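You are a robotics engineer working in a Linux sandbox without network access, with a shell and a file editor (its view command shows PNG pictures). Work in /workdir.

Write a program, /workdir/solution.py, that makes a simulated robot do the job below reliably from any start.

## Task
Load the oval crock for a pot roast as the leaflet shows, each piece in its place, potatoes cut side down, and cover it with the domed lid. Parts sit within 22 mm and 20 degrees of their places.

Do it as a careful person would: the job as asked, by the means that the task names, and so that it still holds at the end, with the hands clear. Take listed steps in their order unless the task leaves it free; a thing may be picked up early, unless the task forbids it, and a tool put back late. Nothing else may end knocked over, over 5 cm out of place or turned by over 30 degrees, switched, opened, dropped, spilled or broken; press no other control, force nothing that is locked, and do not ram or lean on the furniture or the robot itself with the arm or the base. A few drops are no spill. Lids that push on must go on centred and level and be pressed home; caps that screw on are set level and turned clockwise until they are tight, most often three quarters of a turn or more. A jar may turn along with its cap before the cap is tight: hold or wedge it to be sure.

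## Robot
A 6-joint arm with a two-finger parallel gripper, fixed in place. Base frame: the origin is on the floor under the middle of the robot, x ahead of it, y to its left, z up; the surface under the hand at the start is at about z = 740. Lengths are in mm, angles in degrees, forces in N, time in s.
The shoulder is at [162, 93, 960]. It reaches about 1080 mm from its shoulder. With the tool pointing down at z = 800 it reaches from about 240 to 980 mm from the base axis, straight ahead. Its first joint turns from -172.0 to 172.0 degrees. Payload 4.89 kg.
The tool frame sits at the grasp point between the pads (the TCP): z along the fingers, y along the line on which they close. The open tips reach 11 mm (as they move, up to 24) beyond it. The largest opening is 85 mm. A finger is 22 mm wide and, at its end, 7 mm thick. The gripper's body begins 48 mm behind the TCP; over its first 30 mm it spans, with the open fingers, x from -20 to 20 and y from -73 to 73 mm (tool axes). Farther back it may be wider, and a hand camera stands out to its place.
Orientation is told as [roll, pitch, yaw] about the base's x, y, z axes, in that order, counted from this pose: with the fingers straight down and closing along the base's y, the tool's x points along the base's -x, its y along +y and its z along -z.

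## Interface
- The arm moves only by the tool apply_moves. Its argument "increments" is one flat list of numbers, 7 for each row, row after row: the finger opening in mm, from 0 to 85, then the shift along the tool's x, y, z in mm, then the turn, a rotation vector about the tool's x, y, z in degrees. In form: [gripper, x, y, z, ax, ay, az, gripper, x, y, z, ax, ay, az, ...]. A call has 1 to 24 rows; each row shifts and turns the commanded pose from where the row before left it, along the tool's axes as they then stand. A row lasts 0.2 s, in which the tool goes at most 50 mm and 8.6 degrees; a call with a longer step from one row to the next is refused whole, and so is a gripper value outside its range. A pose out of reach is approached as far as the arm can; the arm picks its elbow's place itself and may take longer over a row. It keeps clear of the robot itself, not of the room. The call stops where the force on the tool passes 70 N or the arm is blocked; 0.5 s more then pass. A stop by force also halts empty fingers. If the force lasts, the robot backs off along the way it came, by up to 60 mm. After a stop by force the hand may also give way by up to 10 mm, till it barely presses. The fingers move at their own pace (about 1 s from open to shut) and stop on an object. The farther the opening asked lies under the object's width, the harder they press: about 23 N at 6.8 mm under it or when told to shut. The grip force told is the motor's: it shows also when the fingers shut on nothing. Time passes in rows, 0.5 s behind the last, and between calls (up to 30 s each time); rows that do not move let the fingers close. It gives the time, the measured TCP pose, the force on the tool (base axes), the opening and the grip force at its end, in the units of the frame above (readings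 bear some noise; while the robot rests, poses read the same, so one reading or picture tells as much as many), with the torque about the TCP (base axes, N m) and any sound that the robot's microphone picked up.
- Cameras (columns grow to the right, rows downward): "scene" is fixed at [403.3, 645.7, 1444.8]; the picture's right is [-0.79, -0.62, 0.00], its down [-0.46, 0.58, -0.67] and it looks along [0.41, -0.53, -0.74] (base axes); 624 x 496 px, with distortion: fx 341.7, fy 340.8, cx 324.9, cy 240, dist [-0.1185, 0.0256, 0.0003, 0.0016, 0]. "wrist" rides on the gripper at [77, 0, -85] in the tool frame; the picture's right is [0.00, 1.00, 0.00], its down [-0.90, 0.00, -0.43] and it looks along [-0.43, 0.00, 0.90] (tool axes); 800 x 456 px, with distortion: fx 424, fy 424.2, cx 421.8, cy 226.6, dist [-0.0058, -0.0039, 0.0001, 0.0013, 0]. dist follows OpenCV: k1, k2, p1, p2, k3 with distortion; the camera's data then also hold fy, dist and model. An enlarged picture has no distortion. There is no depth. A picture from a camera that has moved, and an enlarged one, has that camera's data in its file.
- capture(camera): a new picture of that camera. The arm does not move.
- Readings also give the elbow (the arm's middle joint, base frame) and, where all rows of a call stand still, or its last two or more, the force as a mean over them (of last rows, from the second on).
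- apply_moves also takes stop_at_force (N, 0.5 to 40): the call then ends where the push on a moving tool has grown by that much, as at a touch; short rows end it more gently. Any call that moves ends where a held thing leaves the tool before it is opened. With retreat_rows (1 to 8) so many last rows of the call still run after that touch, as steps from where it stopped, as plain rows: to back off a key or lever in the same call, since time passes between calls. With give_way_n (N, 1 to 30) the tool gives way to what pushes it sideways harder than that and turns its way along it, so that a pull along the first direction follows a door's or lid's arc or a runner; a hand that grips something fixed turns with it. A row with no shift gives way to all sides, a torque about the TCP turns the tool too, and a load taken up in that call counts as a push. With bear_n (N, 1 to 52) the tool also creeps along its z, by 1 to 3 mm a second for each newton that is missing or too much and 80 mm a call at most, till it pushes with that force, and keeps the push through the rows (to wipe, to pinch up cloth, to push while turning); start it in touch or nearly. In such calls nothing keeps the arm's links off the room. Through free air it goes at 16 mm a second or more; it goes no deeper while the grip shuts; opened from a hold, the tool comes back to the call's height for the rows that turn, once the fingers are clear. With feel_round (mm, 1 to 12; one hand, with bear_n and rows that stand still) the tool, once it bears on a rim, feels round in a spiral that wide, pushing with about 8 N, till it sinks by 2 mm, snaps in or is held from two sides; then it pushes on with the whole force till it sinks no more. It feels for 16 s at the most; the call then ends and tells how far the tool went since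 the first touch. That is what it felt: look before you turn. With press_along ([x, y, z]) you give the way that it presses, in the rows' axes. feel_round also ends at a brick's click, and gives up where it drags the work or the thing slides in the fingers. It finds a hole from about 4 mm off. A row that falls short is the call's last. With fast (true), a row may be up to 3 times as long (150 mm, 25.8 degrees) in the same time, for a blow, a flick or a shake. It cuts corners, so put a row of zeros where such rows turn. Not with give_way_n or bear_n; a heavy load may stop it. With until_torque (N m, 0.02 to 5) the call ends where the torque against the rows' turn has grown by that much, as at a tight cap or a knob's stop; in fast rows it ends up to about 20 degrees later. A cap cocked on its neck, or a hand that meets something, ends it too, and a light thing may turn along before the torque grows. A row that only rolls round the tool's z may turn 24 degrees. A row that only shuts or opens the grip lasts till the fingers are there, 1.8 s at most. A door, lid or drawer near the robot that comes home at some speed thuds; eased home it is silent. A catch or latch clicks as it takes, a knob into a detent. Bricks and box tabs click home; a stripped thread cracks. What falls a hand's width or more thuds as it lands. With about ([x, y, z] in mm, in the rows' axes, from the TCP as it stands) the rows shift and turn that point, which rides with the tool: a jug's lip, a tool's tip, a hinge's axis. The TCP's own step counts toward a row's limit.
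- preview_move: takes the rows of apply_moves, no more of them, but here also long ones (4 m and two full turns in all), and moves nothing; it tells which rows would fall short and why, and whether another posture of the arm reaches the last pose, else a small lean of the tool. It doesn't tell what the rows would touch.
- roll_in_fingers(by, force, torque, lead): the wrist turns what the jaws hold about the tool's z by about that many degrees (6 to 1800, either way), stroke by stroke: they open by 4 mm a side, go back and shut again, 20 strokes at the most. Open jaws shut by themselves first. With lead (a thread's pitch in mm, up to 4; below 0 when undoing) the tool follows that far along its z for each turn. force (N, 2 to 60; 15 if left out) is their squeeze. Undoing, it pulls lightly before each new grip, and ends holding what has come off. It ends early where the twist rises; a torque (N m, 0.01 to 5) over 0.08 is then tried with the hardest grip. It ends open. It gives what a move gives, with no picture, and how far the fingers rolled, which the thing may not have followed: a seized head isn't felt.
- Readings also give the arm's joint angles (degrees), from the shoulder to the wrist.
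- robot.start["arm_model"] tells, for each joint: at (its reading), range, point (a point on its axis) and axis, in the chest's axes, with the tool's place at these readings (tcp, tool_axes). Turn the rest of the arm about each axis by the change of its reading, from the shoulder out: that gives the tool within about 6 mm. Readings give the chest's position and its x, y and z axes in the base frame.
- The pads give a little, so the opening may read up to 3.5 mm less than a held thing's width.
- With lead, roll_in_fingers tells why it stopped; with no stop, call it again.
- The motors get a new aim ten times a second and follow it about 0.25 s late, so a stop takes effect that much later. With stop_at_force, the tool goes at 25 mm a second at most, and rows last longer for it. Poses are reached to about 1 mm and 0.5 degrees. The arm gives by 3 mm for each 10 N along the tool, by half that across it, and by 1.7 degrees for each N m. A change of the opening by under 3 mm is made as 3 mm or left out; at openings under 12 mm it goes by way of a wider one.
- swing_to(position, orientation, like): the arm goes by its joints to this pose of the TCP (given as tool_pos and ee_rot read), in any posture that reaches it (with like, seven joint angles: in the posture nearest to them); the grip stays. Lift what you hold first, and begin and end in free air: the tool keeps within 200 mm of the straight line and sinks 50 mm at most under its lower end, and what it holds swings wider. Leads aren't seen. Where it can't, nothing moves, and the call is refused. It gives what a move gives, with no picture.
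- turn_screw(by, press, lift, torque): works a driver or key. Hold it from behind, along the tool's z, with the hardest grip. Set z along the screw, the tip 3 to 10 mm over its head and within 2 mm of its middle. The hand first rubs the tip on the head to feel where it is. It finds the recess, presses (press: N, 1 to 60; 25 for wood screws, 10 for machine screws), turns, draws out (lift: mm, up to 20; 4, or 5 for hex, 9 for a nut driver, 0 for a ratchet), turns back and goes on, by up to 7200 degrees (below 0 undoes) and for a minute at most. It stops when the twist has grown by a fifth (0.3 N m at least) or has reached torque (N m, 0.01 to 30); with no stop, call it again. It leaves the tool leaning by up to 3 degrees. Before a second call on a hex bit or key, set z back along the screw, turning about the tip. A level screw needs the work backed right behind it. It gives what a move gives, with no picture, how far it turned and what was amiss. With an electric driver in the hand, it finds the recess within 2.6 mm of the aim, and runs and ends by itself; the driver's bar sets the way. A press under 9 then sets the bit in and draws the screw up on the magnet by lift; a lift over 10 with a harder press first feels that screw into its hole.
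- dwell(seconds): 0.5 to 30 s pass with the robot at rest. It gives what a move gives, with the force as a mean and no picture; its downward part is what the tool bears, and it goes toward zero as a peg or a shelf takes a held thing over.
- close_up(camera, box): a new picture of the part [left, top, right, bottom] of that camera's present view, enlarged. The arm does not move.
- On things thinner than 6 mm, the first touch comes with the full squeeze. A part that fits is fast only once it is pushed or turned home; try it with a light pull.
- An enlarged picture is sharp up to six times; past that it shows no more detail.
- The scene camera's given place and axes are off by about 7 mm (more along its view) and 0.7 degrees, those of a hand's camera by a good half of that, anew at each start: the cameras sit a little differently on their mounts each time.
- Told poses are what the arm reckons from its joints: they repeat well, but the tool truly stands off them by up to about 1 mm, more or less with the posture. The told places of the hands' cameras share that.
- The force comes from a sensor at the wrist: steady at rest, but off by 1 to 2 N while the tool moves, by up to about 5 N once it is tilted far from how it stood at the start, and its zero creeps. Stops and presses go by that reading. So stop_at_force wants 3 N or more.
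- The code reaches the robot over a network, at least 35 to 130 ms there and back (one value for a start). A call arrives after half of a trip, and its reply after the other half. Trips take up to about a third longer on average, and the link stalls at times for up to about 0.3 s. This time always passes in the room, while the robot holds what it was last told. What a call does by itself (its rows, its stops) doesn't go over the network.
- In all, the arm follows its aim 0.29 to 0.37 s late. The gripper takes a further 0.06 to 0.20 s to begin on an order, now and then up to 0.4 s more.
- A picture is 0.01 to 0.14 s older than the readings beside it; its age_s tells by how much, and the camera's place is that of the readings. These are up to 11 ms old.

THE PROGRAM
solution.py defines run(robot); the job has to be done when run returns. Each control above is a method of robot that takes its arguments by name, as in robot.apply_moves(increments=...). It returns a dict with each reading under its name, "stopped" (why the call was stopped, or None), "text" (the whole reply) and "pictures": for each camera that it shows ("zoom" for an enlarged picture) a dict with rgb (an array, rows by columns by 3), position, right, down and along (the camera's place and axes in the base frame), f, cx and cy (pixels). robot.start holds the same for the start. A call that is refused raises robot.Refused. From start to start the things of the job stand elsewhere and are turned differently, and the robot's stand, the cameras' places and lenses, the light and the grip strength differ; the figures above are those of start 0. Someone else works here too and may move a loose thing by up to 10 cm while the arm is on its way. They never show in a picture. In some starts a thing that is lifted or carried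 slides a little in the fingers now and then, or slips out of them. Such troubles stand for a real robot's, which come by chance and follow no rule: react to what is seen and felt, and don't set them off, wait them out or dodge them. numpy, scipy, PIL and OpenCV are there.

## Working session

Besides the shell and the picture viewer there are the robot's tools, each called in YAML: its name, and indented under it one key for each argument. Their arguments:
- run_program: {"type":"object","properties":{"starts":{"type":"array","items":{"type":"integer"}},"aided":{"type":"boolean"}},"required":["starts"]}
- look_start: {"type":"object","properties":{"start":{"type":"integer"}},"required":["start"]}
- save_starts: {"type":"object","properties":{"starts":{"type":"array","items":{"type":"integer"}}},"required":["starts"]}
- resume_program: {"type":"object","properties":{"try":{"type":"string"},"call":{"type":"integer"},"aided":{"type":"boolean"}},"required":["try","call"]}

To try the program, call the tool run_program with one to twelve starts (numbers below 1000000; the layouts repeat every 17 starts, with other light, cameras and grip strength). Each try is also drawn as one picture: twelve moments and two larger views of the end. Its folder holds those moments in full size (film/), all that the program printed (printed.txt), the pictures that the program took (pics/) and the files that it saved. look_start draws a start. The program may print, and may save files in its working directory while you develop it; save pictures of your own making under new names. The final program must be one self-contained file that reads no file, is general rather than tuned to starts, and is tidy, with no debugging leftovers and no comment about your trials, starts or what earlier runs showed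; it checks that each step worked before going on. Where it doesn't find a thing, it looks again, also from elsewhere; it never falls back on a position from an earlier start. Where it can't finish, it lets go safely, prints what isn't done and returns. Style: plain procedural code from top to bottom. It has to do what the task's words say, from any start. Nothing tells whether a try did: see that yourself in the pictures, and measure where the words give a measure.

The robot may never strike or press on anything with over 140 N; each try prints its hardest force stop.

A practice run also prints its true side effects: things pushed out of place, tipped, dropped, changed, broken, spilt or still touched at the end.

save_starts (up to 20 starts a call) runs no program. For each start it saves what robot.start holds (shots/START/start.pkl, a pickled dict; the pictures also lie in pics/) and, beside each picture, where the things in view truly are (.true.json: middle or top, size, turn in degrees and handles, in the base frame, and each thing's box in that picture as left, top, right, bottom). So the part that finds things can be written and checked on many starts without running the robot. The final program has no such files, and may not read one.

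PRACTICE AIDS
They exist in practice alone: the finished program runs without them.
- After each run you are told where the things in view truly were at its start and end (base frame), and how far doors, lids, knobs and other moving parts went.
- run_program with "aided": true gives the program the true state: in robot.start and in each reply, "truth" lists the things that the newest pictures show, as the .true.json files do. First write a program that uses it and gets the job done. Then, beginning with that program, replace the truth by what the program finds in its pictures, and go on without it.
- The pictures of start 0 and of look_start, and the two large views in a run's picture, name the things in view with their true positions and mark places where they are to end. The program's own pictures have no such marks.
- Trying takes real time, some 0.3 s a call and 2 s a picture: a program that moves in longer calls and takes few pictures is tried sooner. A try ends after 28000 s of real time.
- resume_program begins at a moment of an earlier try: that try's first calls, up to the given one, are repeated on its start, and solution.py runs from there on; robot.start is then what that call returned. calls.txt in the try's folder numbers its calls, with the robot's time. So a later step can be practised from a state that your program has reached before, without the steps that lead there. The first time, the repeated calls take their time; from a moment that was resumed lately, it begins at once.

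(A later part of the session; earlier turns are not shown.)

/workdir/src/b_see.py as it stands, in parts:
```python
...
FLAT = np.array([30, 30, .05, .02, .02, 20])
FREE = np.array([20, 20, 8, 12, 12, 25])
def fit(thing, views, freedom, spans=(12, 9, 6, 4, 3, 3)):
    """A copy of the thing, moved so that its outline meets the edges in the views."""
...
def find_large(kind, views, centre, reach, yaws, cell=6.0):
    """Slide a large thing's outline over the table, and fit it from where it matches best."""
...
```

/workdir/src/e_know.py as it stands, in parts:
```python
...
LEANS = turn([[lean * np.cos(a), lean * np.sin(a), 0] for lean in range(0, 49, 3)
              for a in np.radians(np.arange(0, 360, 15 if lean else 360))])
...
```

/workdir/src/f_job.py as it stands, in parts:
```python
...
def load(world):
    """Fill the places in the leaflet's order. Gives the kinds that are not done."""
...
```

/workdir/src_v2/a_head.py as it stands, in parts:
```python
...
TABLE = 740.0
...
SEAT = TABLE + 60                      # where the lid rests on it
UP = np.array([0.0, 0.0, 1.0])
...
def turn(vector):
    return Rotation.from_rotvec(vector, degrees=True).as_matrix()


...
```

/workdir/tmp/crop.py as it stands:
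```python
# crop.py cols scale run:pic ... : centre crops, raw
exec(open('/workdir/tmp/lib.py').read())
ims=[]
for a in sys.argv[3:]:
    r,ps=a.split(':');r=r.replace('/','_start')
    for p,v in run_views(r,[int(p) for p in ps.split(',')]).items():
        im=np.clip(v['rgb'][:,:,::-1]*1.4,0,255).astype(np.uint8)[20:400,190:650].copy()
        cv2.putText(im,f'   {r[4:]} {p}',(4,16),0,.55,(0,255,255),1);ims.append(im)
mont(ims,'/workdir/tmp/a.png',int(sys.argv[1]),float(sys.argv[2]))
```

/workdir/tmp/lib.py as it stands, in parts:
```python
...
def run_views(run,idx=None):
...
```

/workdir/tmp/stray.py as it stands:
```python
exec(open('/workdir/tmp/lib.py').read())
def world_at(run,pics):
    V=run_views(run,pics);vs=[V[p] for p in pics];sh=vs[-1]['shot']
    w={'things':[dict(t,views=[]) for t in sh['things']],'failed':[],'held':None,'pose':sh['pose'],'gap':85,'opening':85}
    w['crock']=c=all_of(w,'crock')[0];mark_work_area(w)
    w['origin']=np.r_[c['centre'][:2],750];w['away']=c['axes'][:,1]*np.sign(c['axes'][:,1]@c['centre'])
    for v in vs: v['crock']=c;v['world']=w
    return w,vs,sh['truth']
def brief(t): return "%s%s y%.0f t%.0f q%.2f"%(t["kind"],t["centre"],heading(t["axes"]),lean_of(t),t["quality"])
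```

run_program:
  starts: [0,8,27,31]
  aided: true

```text
start 0: the program ran to its end; ended at 1541 s after 694 calls; force stops 0; side effects: none; picture: runs/035_start0/film.png
truly, at the start (base frame, mm): oval crock middle [777.0, 312.0, 776.0], turned -93.0 degrees; tied roast middle [534.0, 322.0, 779.0], turned -85.0 degrees; domed lid middle [711.0, 714.0, 783.0], turned -84.0 degrees; onion slice middle [859.0, -8.0, 758.0], turned -100.0 degrees; onion slice middle [695.0, 18.0, 758.0], turned -95.0 degrees; onion slice middle [1015.0, -30.0, 748.0], turned -99.0 degrees; potato half middle [629.0, -278.0, 751.0], turned -153.0 degrees; potato half middle [509.0, 130.0, 751.0], turned 77.0 degrees; potato half middle [769.0, -80.0, 761.0], turned 97.0 degrees; potato half middle [535.0, -252.0, 761.0], turned -146.0 degrees; potato half middle [692.0, -207.0, 761.0], turned 17.0 degrees; potato half middle [626.0, -68.0, 761.0], turned -89.0 degrees; carrot slice middle [468.0, -107.0, 750.0], turned 24.0 degrees; carrot slice middle [488.0, -188.0, 750.0], turned -67.0 degrees; carrot slice middle [866.0, -213.0, 760.0], turned 173.0 degrees; carrot slice middle [700.0, -64.0, 760.0], turned -91.0 degrees
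truly, at the end (base frame, mm): oval crock middle [777.0, 312.0, 776.0], turned -93.0 degrees; tied roast middle [777.0, 310.0, 791.0], turned -95.0 degrees; domed lid middle [741.0, 559.0, 822.0], turned -122.0 degrees; onion slice middle [773.0, 251.0, 754.0], turned -80.0 degrees; onion slice middle [777.0, 312.0, 754.0], turned -38.0 degrees; onion slice middle [782.0, 374.0, 754.0], turned -71.0 degrees; potato half middle [697.0, 317.0, 757.0], turned -78.0 degrees; potato half middle [723.0, 401.0, 757.0], turned 36.0 degrees; potato half middle [713.0, 229.0, 757.0], turned -69.0 degrees; potato half middle [857.0, 306.0, 757.0], turned 57.0 degrees; potato half middle [842.0, 396.0, 757.0], turned 154.0 degrees; carrot slice middle [853.0, 264.0, 756.0], turned 6.0 degrees; carrot slice middle [702.0, 364.0, 756.0], turned -113.0 degrees; carrot slice middle [857.0, 354.0, 756.0], turned 179.0 degrees; carrot slice middle [695.0, 272.0, 756.0], turned 121.0 degrees; celery piece middle [783.0, 426.0, 754.0], turned 87.0 degrees
Not done: lid
t=1541 cpu=194 calls=694 {'MOVE': 39, 'staging': 6, 'pick False': 6, 'PUT FAILED': 7, 'TRAVEL FAILED': 7, 'SEARCH': 6}

start 8: the program ran to its end; ended at 468 s after 247 calls; force stops 0; side effects: none; picture: runs/035_start8/film.png
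truly, at the start (base frame, mm): oval crock middle [591.0, 5.0, 776.0], turned -89.0 degrees; tied roast middle [335.0, -8.0, 779.0], turned -87.0 degrees; domed lid middle [511.0, 391.0, 783.0], turned -91.0 degrees; onion slice middle [659.0, -308.0, 758.0], turned -100.0 degrees; onion slice middle [859.0, -384.0, 748.0], turned 100.0 degrees; onion slice middle [666.0, -545.0, 758.0], turned 94.0 degrees; potato half middle [493.0, -303.0, 761.0], turned -89.0 degrees; potato half middle [298.0, -432.0, 758.0], turned -41.0 degrees; potato half middle [390.0, -212.0, 751.0], turned -10.0 degrees; potato half middle [584.0, -304.0, 761.0], turned 155.0 degrees; potato half middle [292.0, -181.0, 751.0], turned -68.0 degrees; potato half middle [426.0, -368.0, 761.0], turned -89.0 degrees; carrot slice middle [282.0, -360.0, 750.0], turned 83.0 degrees; carrot slice middle [314.0, -580.0, 750.0], turned 27.0 degrees; carrot slice middle [740.0, -311.0, 750.0], turned -153.0 degrees; carrot slice middle [500.0, -364.0, 760.0], turned -91.0 degrees
truly, at the end (base frame, mm): oval crock middle [574.0, 3.0, 776.0], turned -89.0 degrees; tied roast middle [505.0, -38.0, 780.0], turned -69.0 degrees; domed lid middle [511.0, 391.0, 783.0], turned -91.0 degrees; onion slice middle [582.0, 60.0, 754.0], turned -119.0 degrees; onion slice middle [582.0, 2.0, 754.0], turned 117.0 degrees; onion slice middle [587.0, -58.0, 754.0], turned 94.0 degrees; potato half middle [493.0, -303.0, 761.0], turned -89.0 degrees; potato half middle [298.0, -432.0, 758.0], turned -41.0 degrees; potato half middle [390.0, -212.0, 751.0], turned -10.0 degrees; potato half middle [584.0, -304.0, 761.0], turned 155.0 degrees; potato half middle [292.0, -181.0, 751.0], turned -68.0 degrees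; potato half middle [426.0, -368.0, 761.0], turned -89.0 degrees; carrot slice middle [282.0, -360.0, 750.0], turned 83.0 degrees; carrot slice middle [314.0, -580.0, 750.0], turned 27.0 degrees; carrot slice middle [740.0, -311.0, 750.0], turned -153.0 degrees; carrot slice middle [500.0, -364.0, 760.0], turned -91.0 degrees
Not done: roast, potato, carrot, celery, herbs, butter, lid
t=468 cpu=45 calls=247 {'MOVE': 17, 'pick False': 9, 'PUT FAILED': 2, 'TRAVEL FAILED': 2, 'SEARCH': 1, 'left the tool': 11, 'CROCKMOVED': 3}

start 27: the program ran to its end; ended at 2053 s after 868 calls; force stops 0; side effects: none; picture: runs/035_start27/film.png
truly, at the start (base frame, mm): oval crock middle [817.0, 397.0, 776.0], turned -87.0 degrees; tied roast middle [572.0, 413.0, 779.0], turned -86.0 degrees; domed lid middle [754.0, 783.0, 783.0], turned -86.0 degrees; onion slice middle [909.0, 92.0, 758.0], turned -100.0 degrees; onion slice middle [688.0, -44.0, 758.0], turned -105.0 degrees; onion slice middle [1091.0, -13.0, 748.0], turned 110.0 degrees; potato half middle [611.0, 71.0, 761.0], turned 82.0 degrees; potato half middle [798.0, 95.0, 761.0], turned -159.0 degrees; potato half middle [544.0, -156.0, 757.0], turned -94.0 degrees; potato half middle [507.0, 2.0, 751.0], turned 144.0 degrees; potato half middle [540.0, 197.0, 751.0], turned 9.0 degrees; potato half middle [676.0, 32.0, 761.0], turned -89.0 degrees; carrot slice middle [612.0, -148.0, 760.0], turned -74.0 degrees; carrot slice middle [998.0, -107.0, 750.0], turned -1.0 degrees; carrot slice middle [673.0, 113.0, 760.0], turned 39.0 degrees; carrot slice middle [750.0, 36.0, 760.0], turned -91.0 degrees
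truly, at the end (base frame, mm): oval crock middle [817.0, 397.0, 776.0], turned -87.0 degrees; tied roast middle [823.0, 397.0, 791.0], turned -78.0 degrees; domed lid middle [754.0, 783.0, 783.0], turned -86.0 degrees; onion slice middle [822.0, 397.0, 754.0], turned -15.0 degrees; onion slice middle [815.0, 457.0, 754.0], turned 175.0 degrees; potato half middle [885.0, 317.0, 757.0], turned 56.0 degrees; potato half middle [737.0, 391.0, 757.0], turned -138.0 degrees; potato half middle [899.0, 399.0, 757.0], turned 22.0 degrees; potato half middle [872.0, 484.0, 757.0], turned -161.0 degrees; potato half middle [754.0, 483.0, 757.0], turned -31.0 degrees; potato half middle [763.0, 303.0, 757.0], turned 99.0 degrees; carrot slice middle [893.0, 446.0, 756.0], turned 2.0 degrees; carrot slice middle [734.0, 355.0, 756.0], turned 9.0 degrees; carrot slice middle [895.0, 351.0, 756.0], turned -8.0 degrees; carrot slice middle [737.0, 452.0, 756.0], turned 44.0 degrees; celery piece middle [813.0, 510.0, 754.0], turned 93.0 degrees
Not done: celery, butter, lid
t=2053 cpu=290 calls=868 {'MOVE': 50, 'staging': 18, 'pick False': 9, 'PUT FAILED': 6, 'TRAVEL FAILED': 6, 'LOST': 1, 'SEARCH': 1, 'left the tool': 1}

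start 31: the program ran to its end; ended at 883 s after 367 calls; force stops 0; side effects: none; picture: runs/035_start31/film.png
truly, at the start (base frame, mm): oval crock middle [819.0, 242.0, 776.0], turned -91.0 degrees; tied roast middle [583.0, 230.0, 779.0], turned -85.0 degrees; domed lid middle [780.0, 673.0, 783.0], turned -94.0 degrees; onion slice middle [909.0, -58.0, 758.0], turned -100.0 degrees; onion slice middle [965.0, -278.0, 755.0], turned -135.0 degrees; onion slice middle [828.0, -205.0, 758.0], turned -173.0 degrees; potato half middle [574.0, -314.0, 758.0], turned 142.0 degrees; potato half middle [931.0, -139.0, 761.0], turned 59.0 degrees; potato half middle [690.0, -22.0, 761.0], turned 155.0 degrees; potato half middle [662.0, -291.0, 761.0], turned 24.0 degrees; potato half middle [530.0, -24.0, 751.0], turned -68.0 degrees; potato half middle [676.0, -118.0, 761.0], turned -89.0 degrees; carrot slice middle [735.0, -278.0, 760.0], turned -127.0 degrees; carrot slice middle [612.0, -181.0, 760.0], turned -30.0 degrees; carrot slice middle [627.0, 46.0, 750.0], turned -55.0 degrees; carrot slice middle [750.0, -114.0, 760.0], turned -91.0 degrees
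truly, at the end (base frame, mm): oval crock middle [819.0, 242.0, 776.0], turned -91.0 degrees; tied roast middle [819.0, 241.0, 791.0], turned -91.0 degrees; domed lid middle [819.0, 244.0, 843.0], turned 179.0 degrees; onion slice middle [820.0, 182.0, 754.0], turned -84.0 degrees; potato half middle [878.0, 156.0, 757.0], turned 164.0 degrees; potato half middle [899.0, 243.0, 757.0], turned 84.0 degrees; potato half middle [880.0, 327.0, 757.0], turned -151.0 degrees; potato half middle [740.0, 245.0, 757.0], turned 67.0 degrees; potato half middle [759.0, 331.0, 757.0], turned -86.0 degrees; potato half middle [759.0, 157.0, 757.0], turned -30.0 degrees; carrot slice middle [740.0, 196.0, 756.0], turned -118.0 degrees; carrot slice middle [897.0, 196.0, 756.0], turned -41.0 degrees; carrot slice middle [740.0, 291.0, 756.0], turned -26.0 degrees; carrot slice middle [898.0, 287.0, 756.0], turned -55.0 degrees; celery piece middle [822.0, 357.0, 754.0], turned -91.0 degrees; celery piece middle [819.0, 126.0, 754.0], turned -91.0 degrees
The crock is loaded and covered.
t=882 cpu=71 calls=367 {'MOVE': 23, 'PUT FAILED': 3, 'TRAVEL FAILED': 3}
```

```bash
cd /workdir; python3 tmp/moves.py 035_start0 0 60 | cut -c1-190 | tail -32 | grep -v "| p[0-9]* tt0$"; echo; python3 tmp/moves.py 035_start8 3 60 | cut -c1-190
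```

```text
7 122 UT potato[827 61 752] y-9 t28 q0.99 -> [568 -12 791] c23 [0 -60 157] [0 75 0] S | p34 tt156
10 170 potato[625 -67 761] y2 t0 q0.98 -> [841 393 757] c0 [0 0 337] [0 0 307] | p42 tt0 DROP
11 184 UT potato[664 106 751] y-21 t19 q0.99 -> [642 -192 791] c25 [0 -50 127] [0 75 7] S | p46 tt164
12 203 UT potato[612 -198 761] y6 t17 q0.99 -> [640 -194 791] c22 [0 -70 22] [0 75 7] S | p50 tt164
18 295 carrot[699 -64 760] y2 t0 q1.00 -> [695 270 756] c8 [0 25 337] [8 25 255] | p64 tt0 DROP
20 327 rolled carrot[679 274 761] y38 t0 q0.99 -> [548 122 755] c69 [15 25 352] [15 25 352] S | p72 tt90
22 358 rolled carrot[548 122 755] y-11 t0 q0.98 -> [690 -14 790] c17 [0 60 90] [0 -30 345] S | p78 tt90
23 378 carrot[690 -14 760] y6 t0 q0.99 -> [695 270 756] c8 [0 25 337] [8 25 255] | p82 tt0 DROP
27 434 celery[934 -49 748] y46 t0 q1.00 -> [784 427 754] c4 [0 10 270] [0 10 90] | p92 
28 447 celery[756 -295 748] y140 t0 q0.99 -> [772 195 754] c2 [0 5 270] [0 5 270] | p94 
29 461 herbs[958 -174 747] y72 t0 q0.93 -> [776 310 827] c0 [0 -5 270] [0 -5 270] | p96 
30 475 butter[699 -139 756] y7 t0 q0.98 -> [780 355 825] c0 [0 0 0] [0 0 270] | p98 
31 491 butter[602 -129 757] y39 t0 q0.99 -> [772 265 825] c0 [0 0 270] [0 0 270] | p100  DROP
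32 510 butter[714 71 747] y36 t0 q0.99 -> [772 265 825] c8 [-8 -5 0] [-8 -5 270] | p104 
33 525 lid[710 714 783] y6 t0 q0.99 -> [777 311 843] c1 [0 -15 67] [0 -15 247] | p106 tt0 DROP SEARCH
34 559 lid[768 325 843] y72 t0 q0.60 -> [777 311 843] c0 [0 0 300] [0 0 300] | p120 GONE tt16 NOPICK SEARCH
35 606 lid[767 325 843] y71 t0 q0.60 -> [776 311 843] c0 [0 0 300] [0 0 300] | p143 GONE tt16 NOPICK SEARCH
36 628 lid[768 325 843] y74 t0 q0.62 -> [777 311 843] c0 [0 0 300] [0 0 300] | p154 GONE tt16 NOPICK SEARCH
37 650 lid[768 325 843] y73 t0 q0.60 -> [777 312 843] c0 [0 0 292] [0 0 292] | p165 GONE tt16 NOPICK SEARCH
38 672 lid[768 325 843] y73 t0 q0.60 -> [777 311 843] c0 [0 0 300] [0 0 300] | p176 GONE tt16 NOPICK SEARCH

3 67 roast[334 -8 779] y94 t0 q0.84 -> [590 5 791] c0 [0 0 180] [0 0 180] | p20 tt0 DROP SEARCH
4 88 roast[517 0 775] y93 t0 q0.61 -> [589 5 791] c12 [-8 0 180] [-8 0 180] | p27 tt90 >61.9(1 >60.0(4 NOPICK
5 104 roast[509 1 775] y92 t0 q0.65 -> [590 5 791] c42 [-15 15 180] [-15 15 180] | p31 tt90 >62.9(5 >61.7(12 NOPICK
6 120 roast[506 -2 775] y94 t0 q0.63 -> [586 5 791] c51 [15 15 0] [15 15 180] | p35 tt90 >63.1(4 >61.7(11 NOPICK
7 136 roast[505 2 775] y92 t0 q0.63 -> [584 5 791] c48 [-15 5 180] [-15 5 180] | p39 tt90 NOPUT
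8 151 roast[514 -35 775] y112 t0 q0.66 -> [581 4 791] c13 [-8 20 180] [-8 20 180] | p43 tt90 >62.4(1 >60.5(8 NOPICK
9 167 roast[509 -35 775] y111 t0 q0.67 -> [581 4 791] c33 [-15 10 180] [-15 10 180] | p47 tt90 >62.9(4 >61.7(13 NOPICK
10 183 roast[507 -33 775] y109 t0 q0.66 -> [580 4 791] c39 [-15 10 180] [-15 10 180] | p51 tt90 >63.1(5 >61.7(11 NOPICK
11 199 roast[506 -35 775] y109 t0 q0.67 -> [578 4 791] c46 [-15 10 180] [-15 10 180] | p55 tt90 >63.1(5 >61.7(13 NOPICK
12 215 roast[503 -37 775] y110 t0 q0.67 -> [576 4 791] c63 [-15 5 180] [-15 5 180] | p59 tt90 >62.4(5 >61.7(12 NOPICK
13 231 roast[504 -39 775] y111 t0 q0.68 -> [574 3 791] c58 [-15 10 180] [-15 10 180] | p63 tt90 >63.1(7 >61.9(14 NOPICK
```

```bash
cd /workdir; python3 tmp/moves.py 035_start27 3 60 | cut -c1-170 | grep -v "| p[0-9]* tt0$"
```

```text
3 71 onion[711 32 776] y3 t2 q0.90 -> [818 396 754] c0 [0 0 345] [0 0 322] | p22 tt2
4 85 roast[574 412 779] y94 t0 q0.84 -> [818 396 791] c0 [0 0 0] [0 0 0] | p24 tt0 DROP
10 178 potato[545 -157 757] y-2 t15 q0.97 -> [898 399 757] c0 [0 -5 262] [0 -5 285] | p38 tt17
12 211 carrot[1000 -108 750] y2 t0 q0.99 -> [741 346 756] c7 [0 -10 345] [0 -10 135] | p42 tt0 DROP
14 240 carrot[751 35 760] y2 t0 q0.80 -> [737 438 756] c7 [0 20 352] [-8 20 285] | p48 tt0 DROP
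15 256 carrot[674 112 760] y-3 t0 q0.99 -> [896 445 756] c8 [0 -15 0] [15 -15 307] | p52 tt0 DROP
16 272 carrot[613 -148 760] y-8 t0 q1.00 -> [896 445 756] c9 [0 -15 337] [15 -15 307] | p56 tt0 SEARCH
18 322 celery[821 -49 757] y29 t0 q0.98 -> [813 511 754] c2 [0 0 270] [0 0 270] | p69 
19 338 celery[601 266 755] y38 t15 q0.97 -> [824 280 754] c2 [0 0 270] [0 0 270] | p71 
20 353 herbs[869 -203 747] y51 t0 q0.91 -> [821 394 827] c0 [0 0 0] [0 0 180] | p73 
21 367 butter[751 -40 756] y8 t0 q0.99 -> [824 349 825] c0 [0 0 0] [0 0 270] | p75  DROP
22 384 celery[824 279 754] y180 t0 q0.87 -> [690 208 748] c27 [8 15 270] [8 15 270] S | p79  >45.1(0 >42.4(0 NOPICK
23 399 potato[765 303 757] y34 t0 q0.93 -> [690 208 751] c31 [8 20 352] [8 20 22] S | p83 tt0 >35.2(0 >32.8(1 NOPICK LOST
24 417 UE butter[798 296 760] y121 t0 q0.72 -> [678 86 787] c42 [-8 -15 270] [0 75 277] S | p87  >22.4(0 >22.4(0 NOPICK
25 459 celery[819 277 754] y0 t0 q0.82 -> [690 208 748] c29 [0 0 90] [0 0 270] S | p91 
26 476 potato[763 304 757] y-7 t0 q0.96 -> [764 86 761] c37 [8 5 45] [8 5 352] S | p95 tt0 >35.5(0 >32.3(0 NOPICK
27 491 potato[762 305 757] y1 t0 q0.96 -> [762 86 761] c34 [-15 10 15] [-15 10 0] S | p99 tt0 touch[764 310 788] NOPICK
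28 504 potato[762 305 757] y-1 t0 q0.96 -> [762 86 761] c36 [-15 15 37] [-8 15 0] S | p103 tt0 >35.2(0 >32.3(0 NOPICK
35 622 potato[763 302 757] y-49 t0 q0.99 -> [764 86 761] c38 [-15 -5 90] [-15 -5 0] S | p125 tt0 >35.5(1 >33.3(3 NOPICK
44 772 potato[883 312 761] y16 t9 q0.96 -> [884 308 757] c21 [15 0 300] [15 5 210] | p153 tt0 >36.0(1 >33.6(2 NOPICK
48 841 UE butter[804 302 760] y-14 t0 q0.90 -> [682 86 787] c47 [-15 -25 90] [0 65 352] S | p167  touch[799 297 812] NOPICK
```

```bash
cd /workdir; python3 tmp/moves.py 035_start27 28 30 | cut -c1-170 | sed -n 2,22p; python3 tmp/crop.py 3 1 035/27:96,150,166 035/0:107,120 035/8:28
```

```text
29 519 potato[764 301 757] y-0 t0 q0.98 -> [764 86 761] c33 [8 0 45] [8 0 352] S | p107 tt0
30 537 potato[763 86 761] y-56 t0 q0.99 -> [764 305 757] c15 [0 0 52] [-15 0 285] | p111 tt0
31 552 potato[766 302 757] y-37 t0 q0.94 -> [766 86 761] c38 [-15 5 52] [-15 5 0] S | p113 tt0
32 572 potato[765 81 761] y-57 t0 q0.99 -> [764 307 757] c14 [0 5 52] [-15 5 262] | p117 tt0
33 587 potato[764 304 757] y-60 t0 q0.95 -> [764 86 761] c40 [-15 15 75] [-8 15 0] S | p119 tt0
34 607 potato[763 81 761] y-71 t0 q0.99 -> [764 305 757] c15 [0 0 67] [-15 0 285] | p123 tt0
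35 622 potato[763 302 757] y-49 t0 q0.99 -> [764 86 761] c38 [-15 -5 90] [-15 -5 0] S | p125 tt0 >35.5(1 >33.3(3 NOPICK
36 638 potato[768 297 757] y8 t0 q0.95 -> [768 86 761] c36 [0 0 37] [0 0 352] S | p129 tt0
37 656 potato[767 85 761] y-47 t0 q0.99 -> [764 307 757] c15 [0 5 45] [-15 5 277] | p133 tt0
38 671 potato[763 303 757] y-31 t0 q0.97 -> [764 86 761] c40 [-15 15 45] [-8 15 0] S | p135 tt0
39 691 potato[763 82 761] y-45 t0 q0.99 -> [764 305 757] c15 [0 5 37] [-15 5 285] | p139 tt0
40 706 potato[765 301 757] y-21 t0 q0.89 -> [764 86 761] c34 [8 5 67] [8 5 352] S | p141 tt0
41 724 potato[764 87 761] y-76 t0 q0.99 -> [763 305 757] c15 [0 5 75] [-15 5 285] | p145 tt0
42 739 potato[763 300 757] y-59 t0 q0.94 -> [764 86 761] c30 [8 5 105] [8 5 352] S | p147 tt0
43 757 potato[764 87 761] y-115 t0 q0.99 -> [763 307 757] c13 [0 5 112] [-15 5 262] | p151 tt0
44 772 potato[883 312 761] y16 t9 q0.96 -> [884 308 757] c21 [15 0 300] [15 5 210] | p153 tt0 >36.0(1 >33.6(2 NOPICK
45 790 potato[762 304 757] y-118 t0 q0.98 -> [762 86 761] c33 [8 0 165] [8 0 352] S | p157 tt0
46 808 potato[761 87 761] y-172 t0 q1.00 -> [763 305 757] c15 [0 5 165] [-15 5 285] | p161 tt0
47 823 potato[764 301 757] y-148 t0 q0.96 -> [764 86 761] c33 [8 0 195] [8 0 352] S | p163 tt0
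48 841 UE butter[804 302 760] y-14 t0 q0.90 -> [682 86 787] c47 [-15 -25 90] [0 65 352] S | p167  touch[799 297 812] NOPICK
49 852 potato[763 87 761] y155 t0 q0.99 -> [764 307 757] c15 [0 0 202] [-15 0 285] | p171 tt0
```

View /workdir/tmp/a.png

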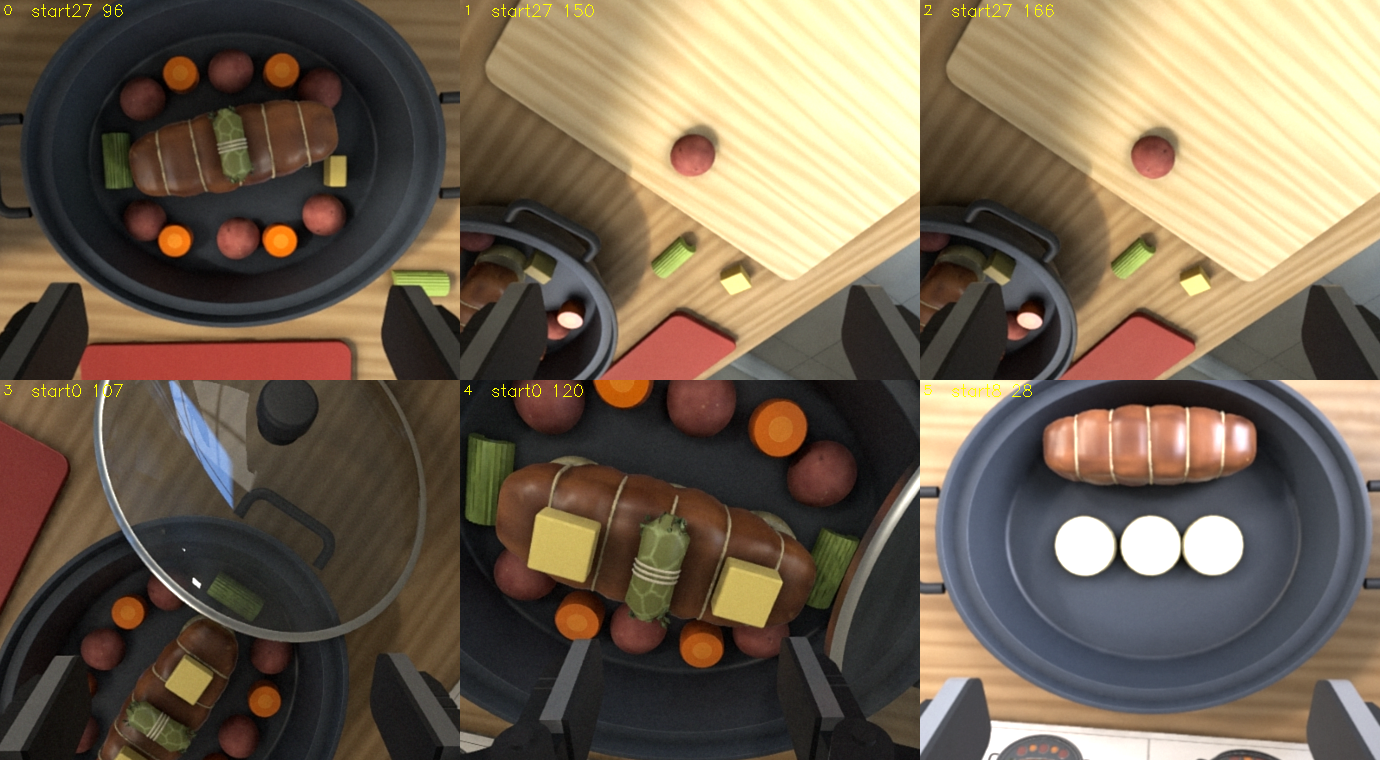

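```bash
cd /workdir; grep -h "inspected.* lid" runs/02[38]*/log.txt runs/03[125]*/log.txt | grep -o "lid\[[^]]*\] y[-0-9]* t[0-9]* q[0-9.]*" | awk '{print $NF}' | sort | tr '\n' ' '; echo; grep -h "^   lid" runs/02[38]*/log.txt runs/03[125]*/log.txt | awk '{print $NF}' | sort | tr '\n' ' '; grep -A14 "DROP lid" runs/035_start0/log.txt | cut -c1-150; grep -A8 "DROP lid" runs/035_start31/log.txt | cut -c1-150; python3 - <<'EOF'
import pickle,numpy as np
np.set_printoptions(precision=0,suppress=True)
for s in pickle.load(open('/workdir/runs/035_start0/shots.pkl','rb')):
    if 106<=s['pic']<=142: print(s['pic'],s['pose'],[ (x['centre'],x['tilt']) for x in s['truth'] if 'lid' in x['name']][:1] if s['pic']==107 else '')
EOF
```

```text
q0.99 q1.00 q1.00 q1.00 q1.00 q1.00 q1.00 q1.00 q1.00 q1.00 q1.00 q1.00 q1.00 q1.00 q1.00 q1.00 q1.00 q1.00 q1.00 q1.00 
q0.94 q0.96 q0.96 q0.97 q0.97 q0.97 q0.97 q0.97 q0.98 q0.98 q0.98 q0.98 q0.98 q0.98 q0.99 q0.99 q0.99 q0.99 q0.99 q0.99 q0.99 q0.99 q0.99 q0.99 q0.99 q0.99 q0.99 q0.99 q0.99 q1.00 [533 1242]    DROP lid row 9 of 19 [739.6 525.3 941.1]
[533 1242]   TRAVEL FAILED [748.5 472.4 942.2   0.  -15.3  14. ] [773.7 313.4 919.    0.  -15.  -25.9]
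[533 1242]   PUT FAILED gap 48.6
[545 1263]   inspected pic 112 butter[772.6 263.3 825. ] y-4 t6 q0.98  crock q0.93 err[ 0.  -0.4  0.2] ty
[545 1263] SEARCH lid
[551 1273]   inspected pic 115 butter[772.8 263.2 825. ] y-4 t6 q0.98  crock q0.92 err[ 0.2 -0.2  0.2] ty
[553 1279]   FOUND lid[740.3 547.  783.5] y158 t0 q0.70 err[ -0.7 -12.  -38.5] ty-122.0 tt16 sz
[559 1288]   FOUND lid[768.6 325.3 843.5] y72 t0 q0.60 err[  27.6 -233.7   21.5] ty-122.0 tt16 sz
[559 1288] MOVE lid[768.6 325.3 843.5] y72 t0 q0.60 -> [777.2 311.8 843.5] cost 0.0 [  0.   0. 300.] [  0.   0. 300.]  
[561 1294]   aim pic 120 None q0.60 err[  27.6 -233.7   21.5] ty-122.0 tt16 sz
[561 1294]   pick False gap 55.9 F [-0.2 -0.1  0.4]
[567 1302]   inspected pic 123 butter[772.7 263.3 825. ] y-4 t6 q0.97  crock q0.92 err[ 0.1 -0.4  0.2] ty
[567 1302] SEARCH lid
[573 1312]   inspected pic 126 butter[772.8 263.3 825. ] y-4 t6 q0.97  crock q0.93 err[ 0.1 -0.4  0.2] ty
[575 1318]   FOUND lid[740.7 546.7 783.5] y157 t0 q0.71 err[ -0.3 -12.3 -38.5] ty-122.0 tt16 sz
[346 838]    DROP lid row 1 of 19 [777.8 668.4 898.2]
[346 838]   TRAVEL FAILED [779.7 642.3 911.2   0.3 -20.   58. ] [815.  245.1 919.4   0.  -20.  -23.4]
[346 838]   PUT FAILED gap 48.7
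[352 848]   FOUND lid[779.5 672.9 783.5] y-4 t0 q1.00 err[ 0.5 -0.1  0.5] ty-94.0 tt0 sz
[352 848] MOVE lid[779.5 672.9 783.5] y-4 t0 q1.00 -> [819.9 242.7 843.5] cost 1.8 [  0.  -20.   67.5] [  0.  -20.  247.5]  
[354 856]   aim pic 64 (array([ 0.3, -0.1,  0. ]), 0) q0.78 err[ 0.8 -0.2  0.5] ty-94.0 tt0 sz
[358 862]   grip lid 37.5>41.7(18.0) 34.3>41.7(36.3) [777.1 668.2 827.9  -0.5 -19.8  64.2]
[359 864]   pick True gap 41.7 F [-0.3  0.6 -9.3]
[360 868]   set_down [814.9 244.9 889.2   0.  -20.  -23.4]
106 [709. 711. 874.   0. -15.  74.] 
107 [ 775.  426. 1049.    0.   20.  -60.] [([741.0, 559.0, 822.0], 16)]
108 [ 748.  472. 1052.   -0.   10. -110.] 
109 [ 661.  522. 1036.    0.  -10.  -30.] 
110 [ 778.  311. 1064.    0.   10.  -10.] 
111 [ 747.  378. 1055.  -10.   -0.  -20.] 
112 [ 764.  209. 1047.   20.   15.  -20.] 
113 [ 778.  312. 1064.   -0.   10.  -10.] 
114 [ 748.  376. 1056.  -10.    0.  -20.] 
115 [ 764.  210. 1046.   20.   15.  -20.] 
116 [ 733.  674. 1131.   10.   35.  -90.] 
117 [ 731.  495. 1048.    0.   20. -100.] 
118 [ 740.  546. 1053.   -0.   10. -110.] 
119 [ 653.  598. 1035.    0.  -10.  -30.] 
120 [769. 325. 931.  -0.   0.  12.] 
121 [ 778.  312. 1065.    0.   10.  -10.] 
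122 [ 747.  377. 1055.  -10.   -0.  -20.] 
123 [ 764.  209. 1046.   20.   15.  -20.] 
124 [ 778.  312. 1064.    0.   10.  -10.] 
125 [ 747.  377. 1056.  -10.   -0.  -20.] 
126 [ 764.  210. 1045.   20.   15.  -20.] 
127 [ 734.  673. 1131.   10.   35.  -90.] 
128 [ 758.  496. 1050.    0.   20.  -70.] 
129 [ 740.  546. 1053.   -0.   10. -110.] 
130 [ 654.  597. 1036.    0.  -10.  -30.] 
131 [ 592.  526. 1164.    0.   20.  -90.] 
132 [ 731.  285. 1059.    0.   20. -150.] 
133 [ 752.  355. 1060.    0.   -0.  -60.] 
134 [ 763.  209. 1046.   20.   15.  -20.] 
135 [ 859.  467. 1147.   -0.   30. -130.] 
136 [ 730.  284. 1060.    0.   20. -150.] 
137 [ 752.  355. 1060.    0.    0.  -60.] 
138 [ 764.  209. 1046.   20.   15.  -20.] 
139 [ 878.  318. 1157.   -0.   25.  170.] 
140 [ 682.  553. 1048.    0.   20.  190.] 
141 [ 733.  561. 1053.    0.   10.  190.] 
142 [567. 659. 984.   0.  50. 150.] 
```

```bash
cd /workdir; cat > tmp/t26.py <<'EOF'
exec(open('/workdir/tmp/stray.py').read())
for pics in ([107,108,109],[116],[117,118,119],[110,111,112],[135],[139,140,141]):
    w,vs,T=world_at('035_start0',pics);w['things']=[t for t in w['things'] if t['kind']!='lid'];t0=time.time()
    c=np.array([748,472,750.]) if pics[0]!=110 else w['crock']['centre']
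    for level in (TABLE,SEAT):
        a=find_large('lid',vs,np.r_[c[:2],level+43.5],260,range(0,180,10),4.)
        b=fit(a,vs,3*FREE,(30,22,16,12,9,6,4,3))
        print(pics,brief(a),'->',brief(b),'%.0fs'%(time.time()-t0))
EOF
python3 tmp/t26.py
```

```text
[107, 108, 109] lid[731.9 551.6 783.5] y-4 t0 q0.31 -> lid[757.3 545.9 815.4] y-18 t10 q0.67 0s
[107, 108, 109] lid[769.  326.5 843.5] y70 t0 q0.55 -> lid[767.8 327.8 856. ] y76 t4 q0.79 1s
[116] lid[743.7 546.  783.5] y156 t0 q0.72 -> lid[733.7 540.5 799.1] y149 t16 q0.99 0s
[116] lid[745.1 538.3 843.5] y138 t0 q1.00 -> lid[746.5 538.7 843.8] y140 t2 q1.00 0s
[117, 118, 119] lid[730.7 550.2 783.5] y-6 t0 q0.41 -> lid[732.  550.5 790.1] y-11 t3 q0.46 0s
[117, 118, 119] lid[768.8 325.4 843.5] y71 t0 q0.59 -> lid[767.4 327.6 855.5] y75 t3 q0.82 1s
[110, 111, 112] lid[822.6 345.7 783.5] y121 t0 q0.28 -> lid[819.6 348.6 776. ] y119 t4 q0.30 0s
[110, 111, 112] lid[788.2 327.8 843.5] y104 t0 q0.50 -> lid[780.4 328.1 862.1] y88 t5 q0.65 1s
[135] lid[784.9 334.2 783.5] y124 t0 q0.77 -> lid[794.3 324.  791.2] y116 t16 q0.71 0s
[135] lid[787.5 325.9 843.5] y102 t0 q0.86 -> lid[799.1 325.3 853.2] y101 t12 q0.96 0s
[139, 140, 141] lid[729.5 550.9 783.5] y-4 t0 q0.43 -> lid[735.3 562.1 794.2] y-12 t10 q0.59 0s
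[139, 140, 141] lid[787.6 324.4 843.5] y101 t0 q0.57 -> lid[785.4 331.9 868.3] y100 t8 q0.78 1s
```

```bash
cd /workdir; cat > tmp/t26.py <<'EOF'
exec(open('/workdir/tmp/stray.py').read())
def knob_of(lid): return dict(lid, kind="knob", centre=lid["centre"] + 35.5 * lid["axes"][:, 2])
def kq(l,vs): 
    k=fit(knob_of(l),vs,FLAT,(6,4,3));return k['quality']
for pics in ([107,108,109],[116],[117,118,119],[110,111,112],[135],[139,140,141]):
    w,vs,T=world_at('035_start0',pics);w['things']=[t for t in w['things'] if t['kind']!='lid'];t0=time.time()
    c=np.array([748,472,750.]) if pics[0]!=110 else w['crock']['centre']
    for level in (TABLE,SEAT):
        a=find_large('lid',vs,np.r_[c[:2],level+43.5],260,range(0,180,10),4.)
        L=[fit(dict(a,centre=np.r_[a['centre'][:2],SEAT+20],axes=lean@turn(yaw*UP)),vs,2*FREE,(22,16,12,9,6,4,3)) for lean in LEANS[97:121:4] for yaw in range(0,180,60)]
        b=max(L,key=lambda l:min(l['quality'],kq(l,vs)+.2))
        print(pics,brief(a),'k%.2f'%kq(a,vs),'->',brief(b),'k%.2f'%kq(b,vs),'%.0fs'%(time.time()-t0))
for r in sorted(glob.glob('/workdir/runs/02[38]*'))+glob.glob('/workdir/runs/019*'):
    r=r.split('/')[-1];sh=pickle.load(open(f'/workdir/runs/{r}/shots.pkl','rb'))
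    n=[s['pic'] for s in sh if len(s['things'])>1][0];out=[]
    for pics,s in ((range(n-10,n),sh[n-1]),([sh[-1]['pic']],sh[-1])):
        vs=list(run_views(r,pics).values());l=[t for t in s['things'] if t['kind']=='lid']
        if l: l=fit(dict(l[0],centre=np.r_[l[0]['centre'][:2],783.5 if len(vs)>1 else 843.5]),vs,FLAT);out.append('%.2f/%.2f'%(l['quality'],kq(l,vs)))
    print(r[4:],*out,end=' | ')
EOF
python3 tmp/t26.py
```

```text
[107, 108, 109] lid[731.9 551.6 783.5] y-4 t0 q0.31 k0.06 -> lid[740.9 558.4 823.7] y-30 t16 q1.00 k0.85 1s
[107, 108, 109] lid[769.  326.5 843.5] y70 t0 q0.55 k0.11 -> lid[799.5 330.  824.3] y130 t12 q0.44 k0.21 2s
[116] lid[743.7 546.  783.5] y156 t0 q0.72 k0.72 -> lid[740.9 549.5 825.4] y-31 t8 q1.00 k0.36 0s
[116] lid[745.1 538.3 843.5] y138 t0 q1.00 k0.00 -> lid[747.2 560.2 824.3] y-30 t17 q1.00 k0.97 1s
[117, 118, 119] lid[730.7 550.2 783.5] y-6 t0 q0.41 k0.17 -> lid[740.8 558.4 823.7] y150 t16 q1.00 k0.94 1s
[117, 118, 119] lid[768.8 325.4 843.5] y71 t0 q0.59 k0.05 -> lid[756.6 333.2 839.5] y45 t11 q0.44 k0.21 2s
[110, 111, 112] lid[822.6 345.7 783.5] y121 t0 q0.28 k0.25 -> lid[813.8 339.  817.1] y-27 t15 q0.41 k0.19 1s
[110, 111, 112] lid[788.2 327.8 843.5] y104 t0 q0.50 k0.11 -> lid[778.  310.2 812.5] y77 t18 q0.35 k0.16 2s
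[135] lid[784.9 334.2 783.5] y124 t0 q0.77 k0.12 -> lid[751.8 367.9 826.5] y-20 t28 q0.86 k0.42 0s
[135] lid[787.5 325.9 843.5] y102 t0 q0.86 k0.24 -> lid[748.9 359.8 829.3] y-8 t26 q0.81 k0.29 1s
[139, 140, 141] lid[729.5 550.9 783.5] y-4 t0 q0.43 k0.14 -> lid[740.4 559.5 823.7] y150 t17 q1.00 k1.00 1s
[139, 140, 141] lid[787.6 324.4 843.5] y101 t0 q0.57 k0.15 -> lid[782.4 318.5 813.7] y97 t17 q0.51 k0.19 1s
start10 0.98/1.00 1.00/0.78 | start11 0.99/1.00 1.00/0.85 | start13 0.98/0.85 1.00/0.65 | start15 0.99/1.00 1.00/0.74 | start16 0.99/0.87 1.00/0.82 | start7 0.99/1.00 0.00/0.00 | start8 0.99/0.72 1.00/0.71 | start9 0.98/0.85 1.00/0.46 | start17 0.96/0.86 1.00/0.43 | start18 0.94/0.87 0.99/0.81 | start20 0.99/1.00 1.00/0.76 | start21 0.99/0.84 1.00/0.63 | start24 0.98/1.00 1.00/0.88 | start25 1.00/0.81 1.00/0.92 | start5 0.99/0.76 1.00/0.78 | start2 0.98/1.00 1.00/0.88 | start6 0.99/1.00 1.00/0.64 | start14 0.99/1.00 1.00/0.71 | start12 0.98/0.90 1.00/0.61 | start3 0.99/0.94 0.00/0.00 | 
```

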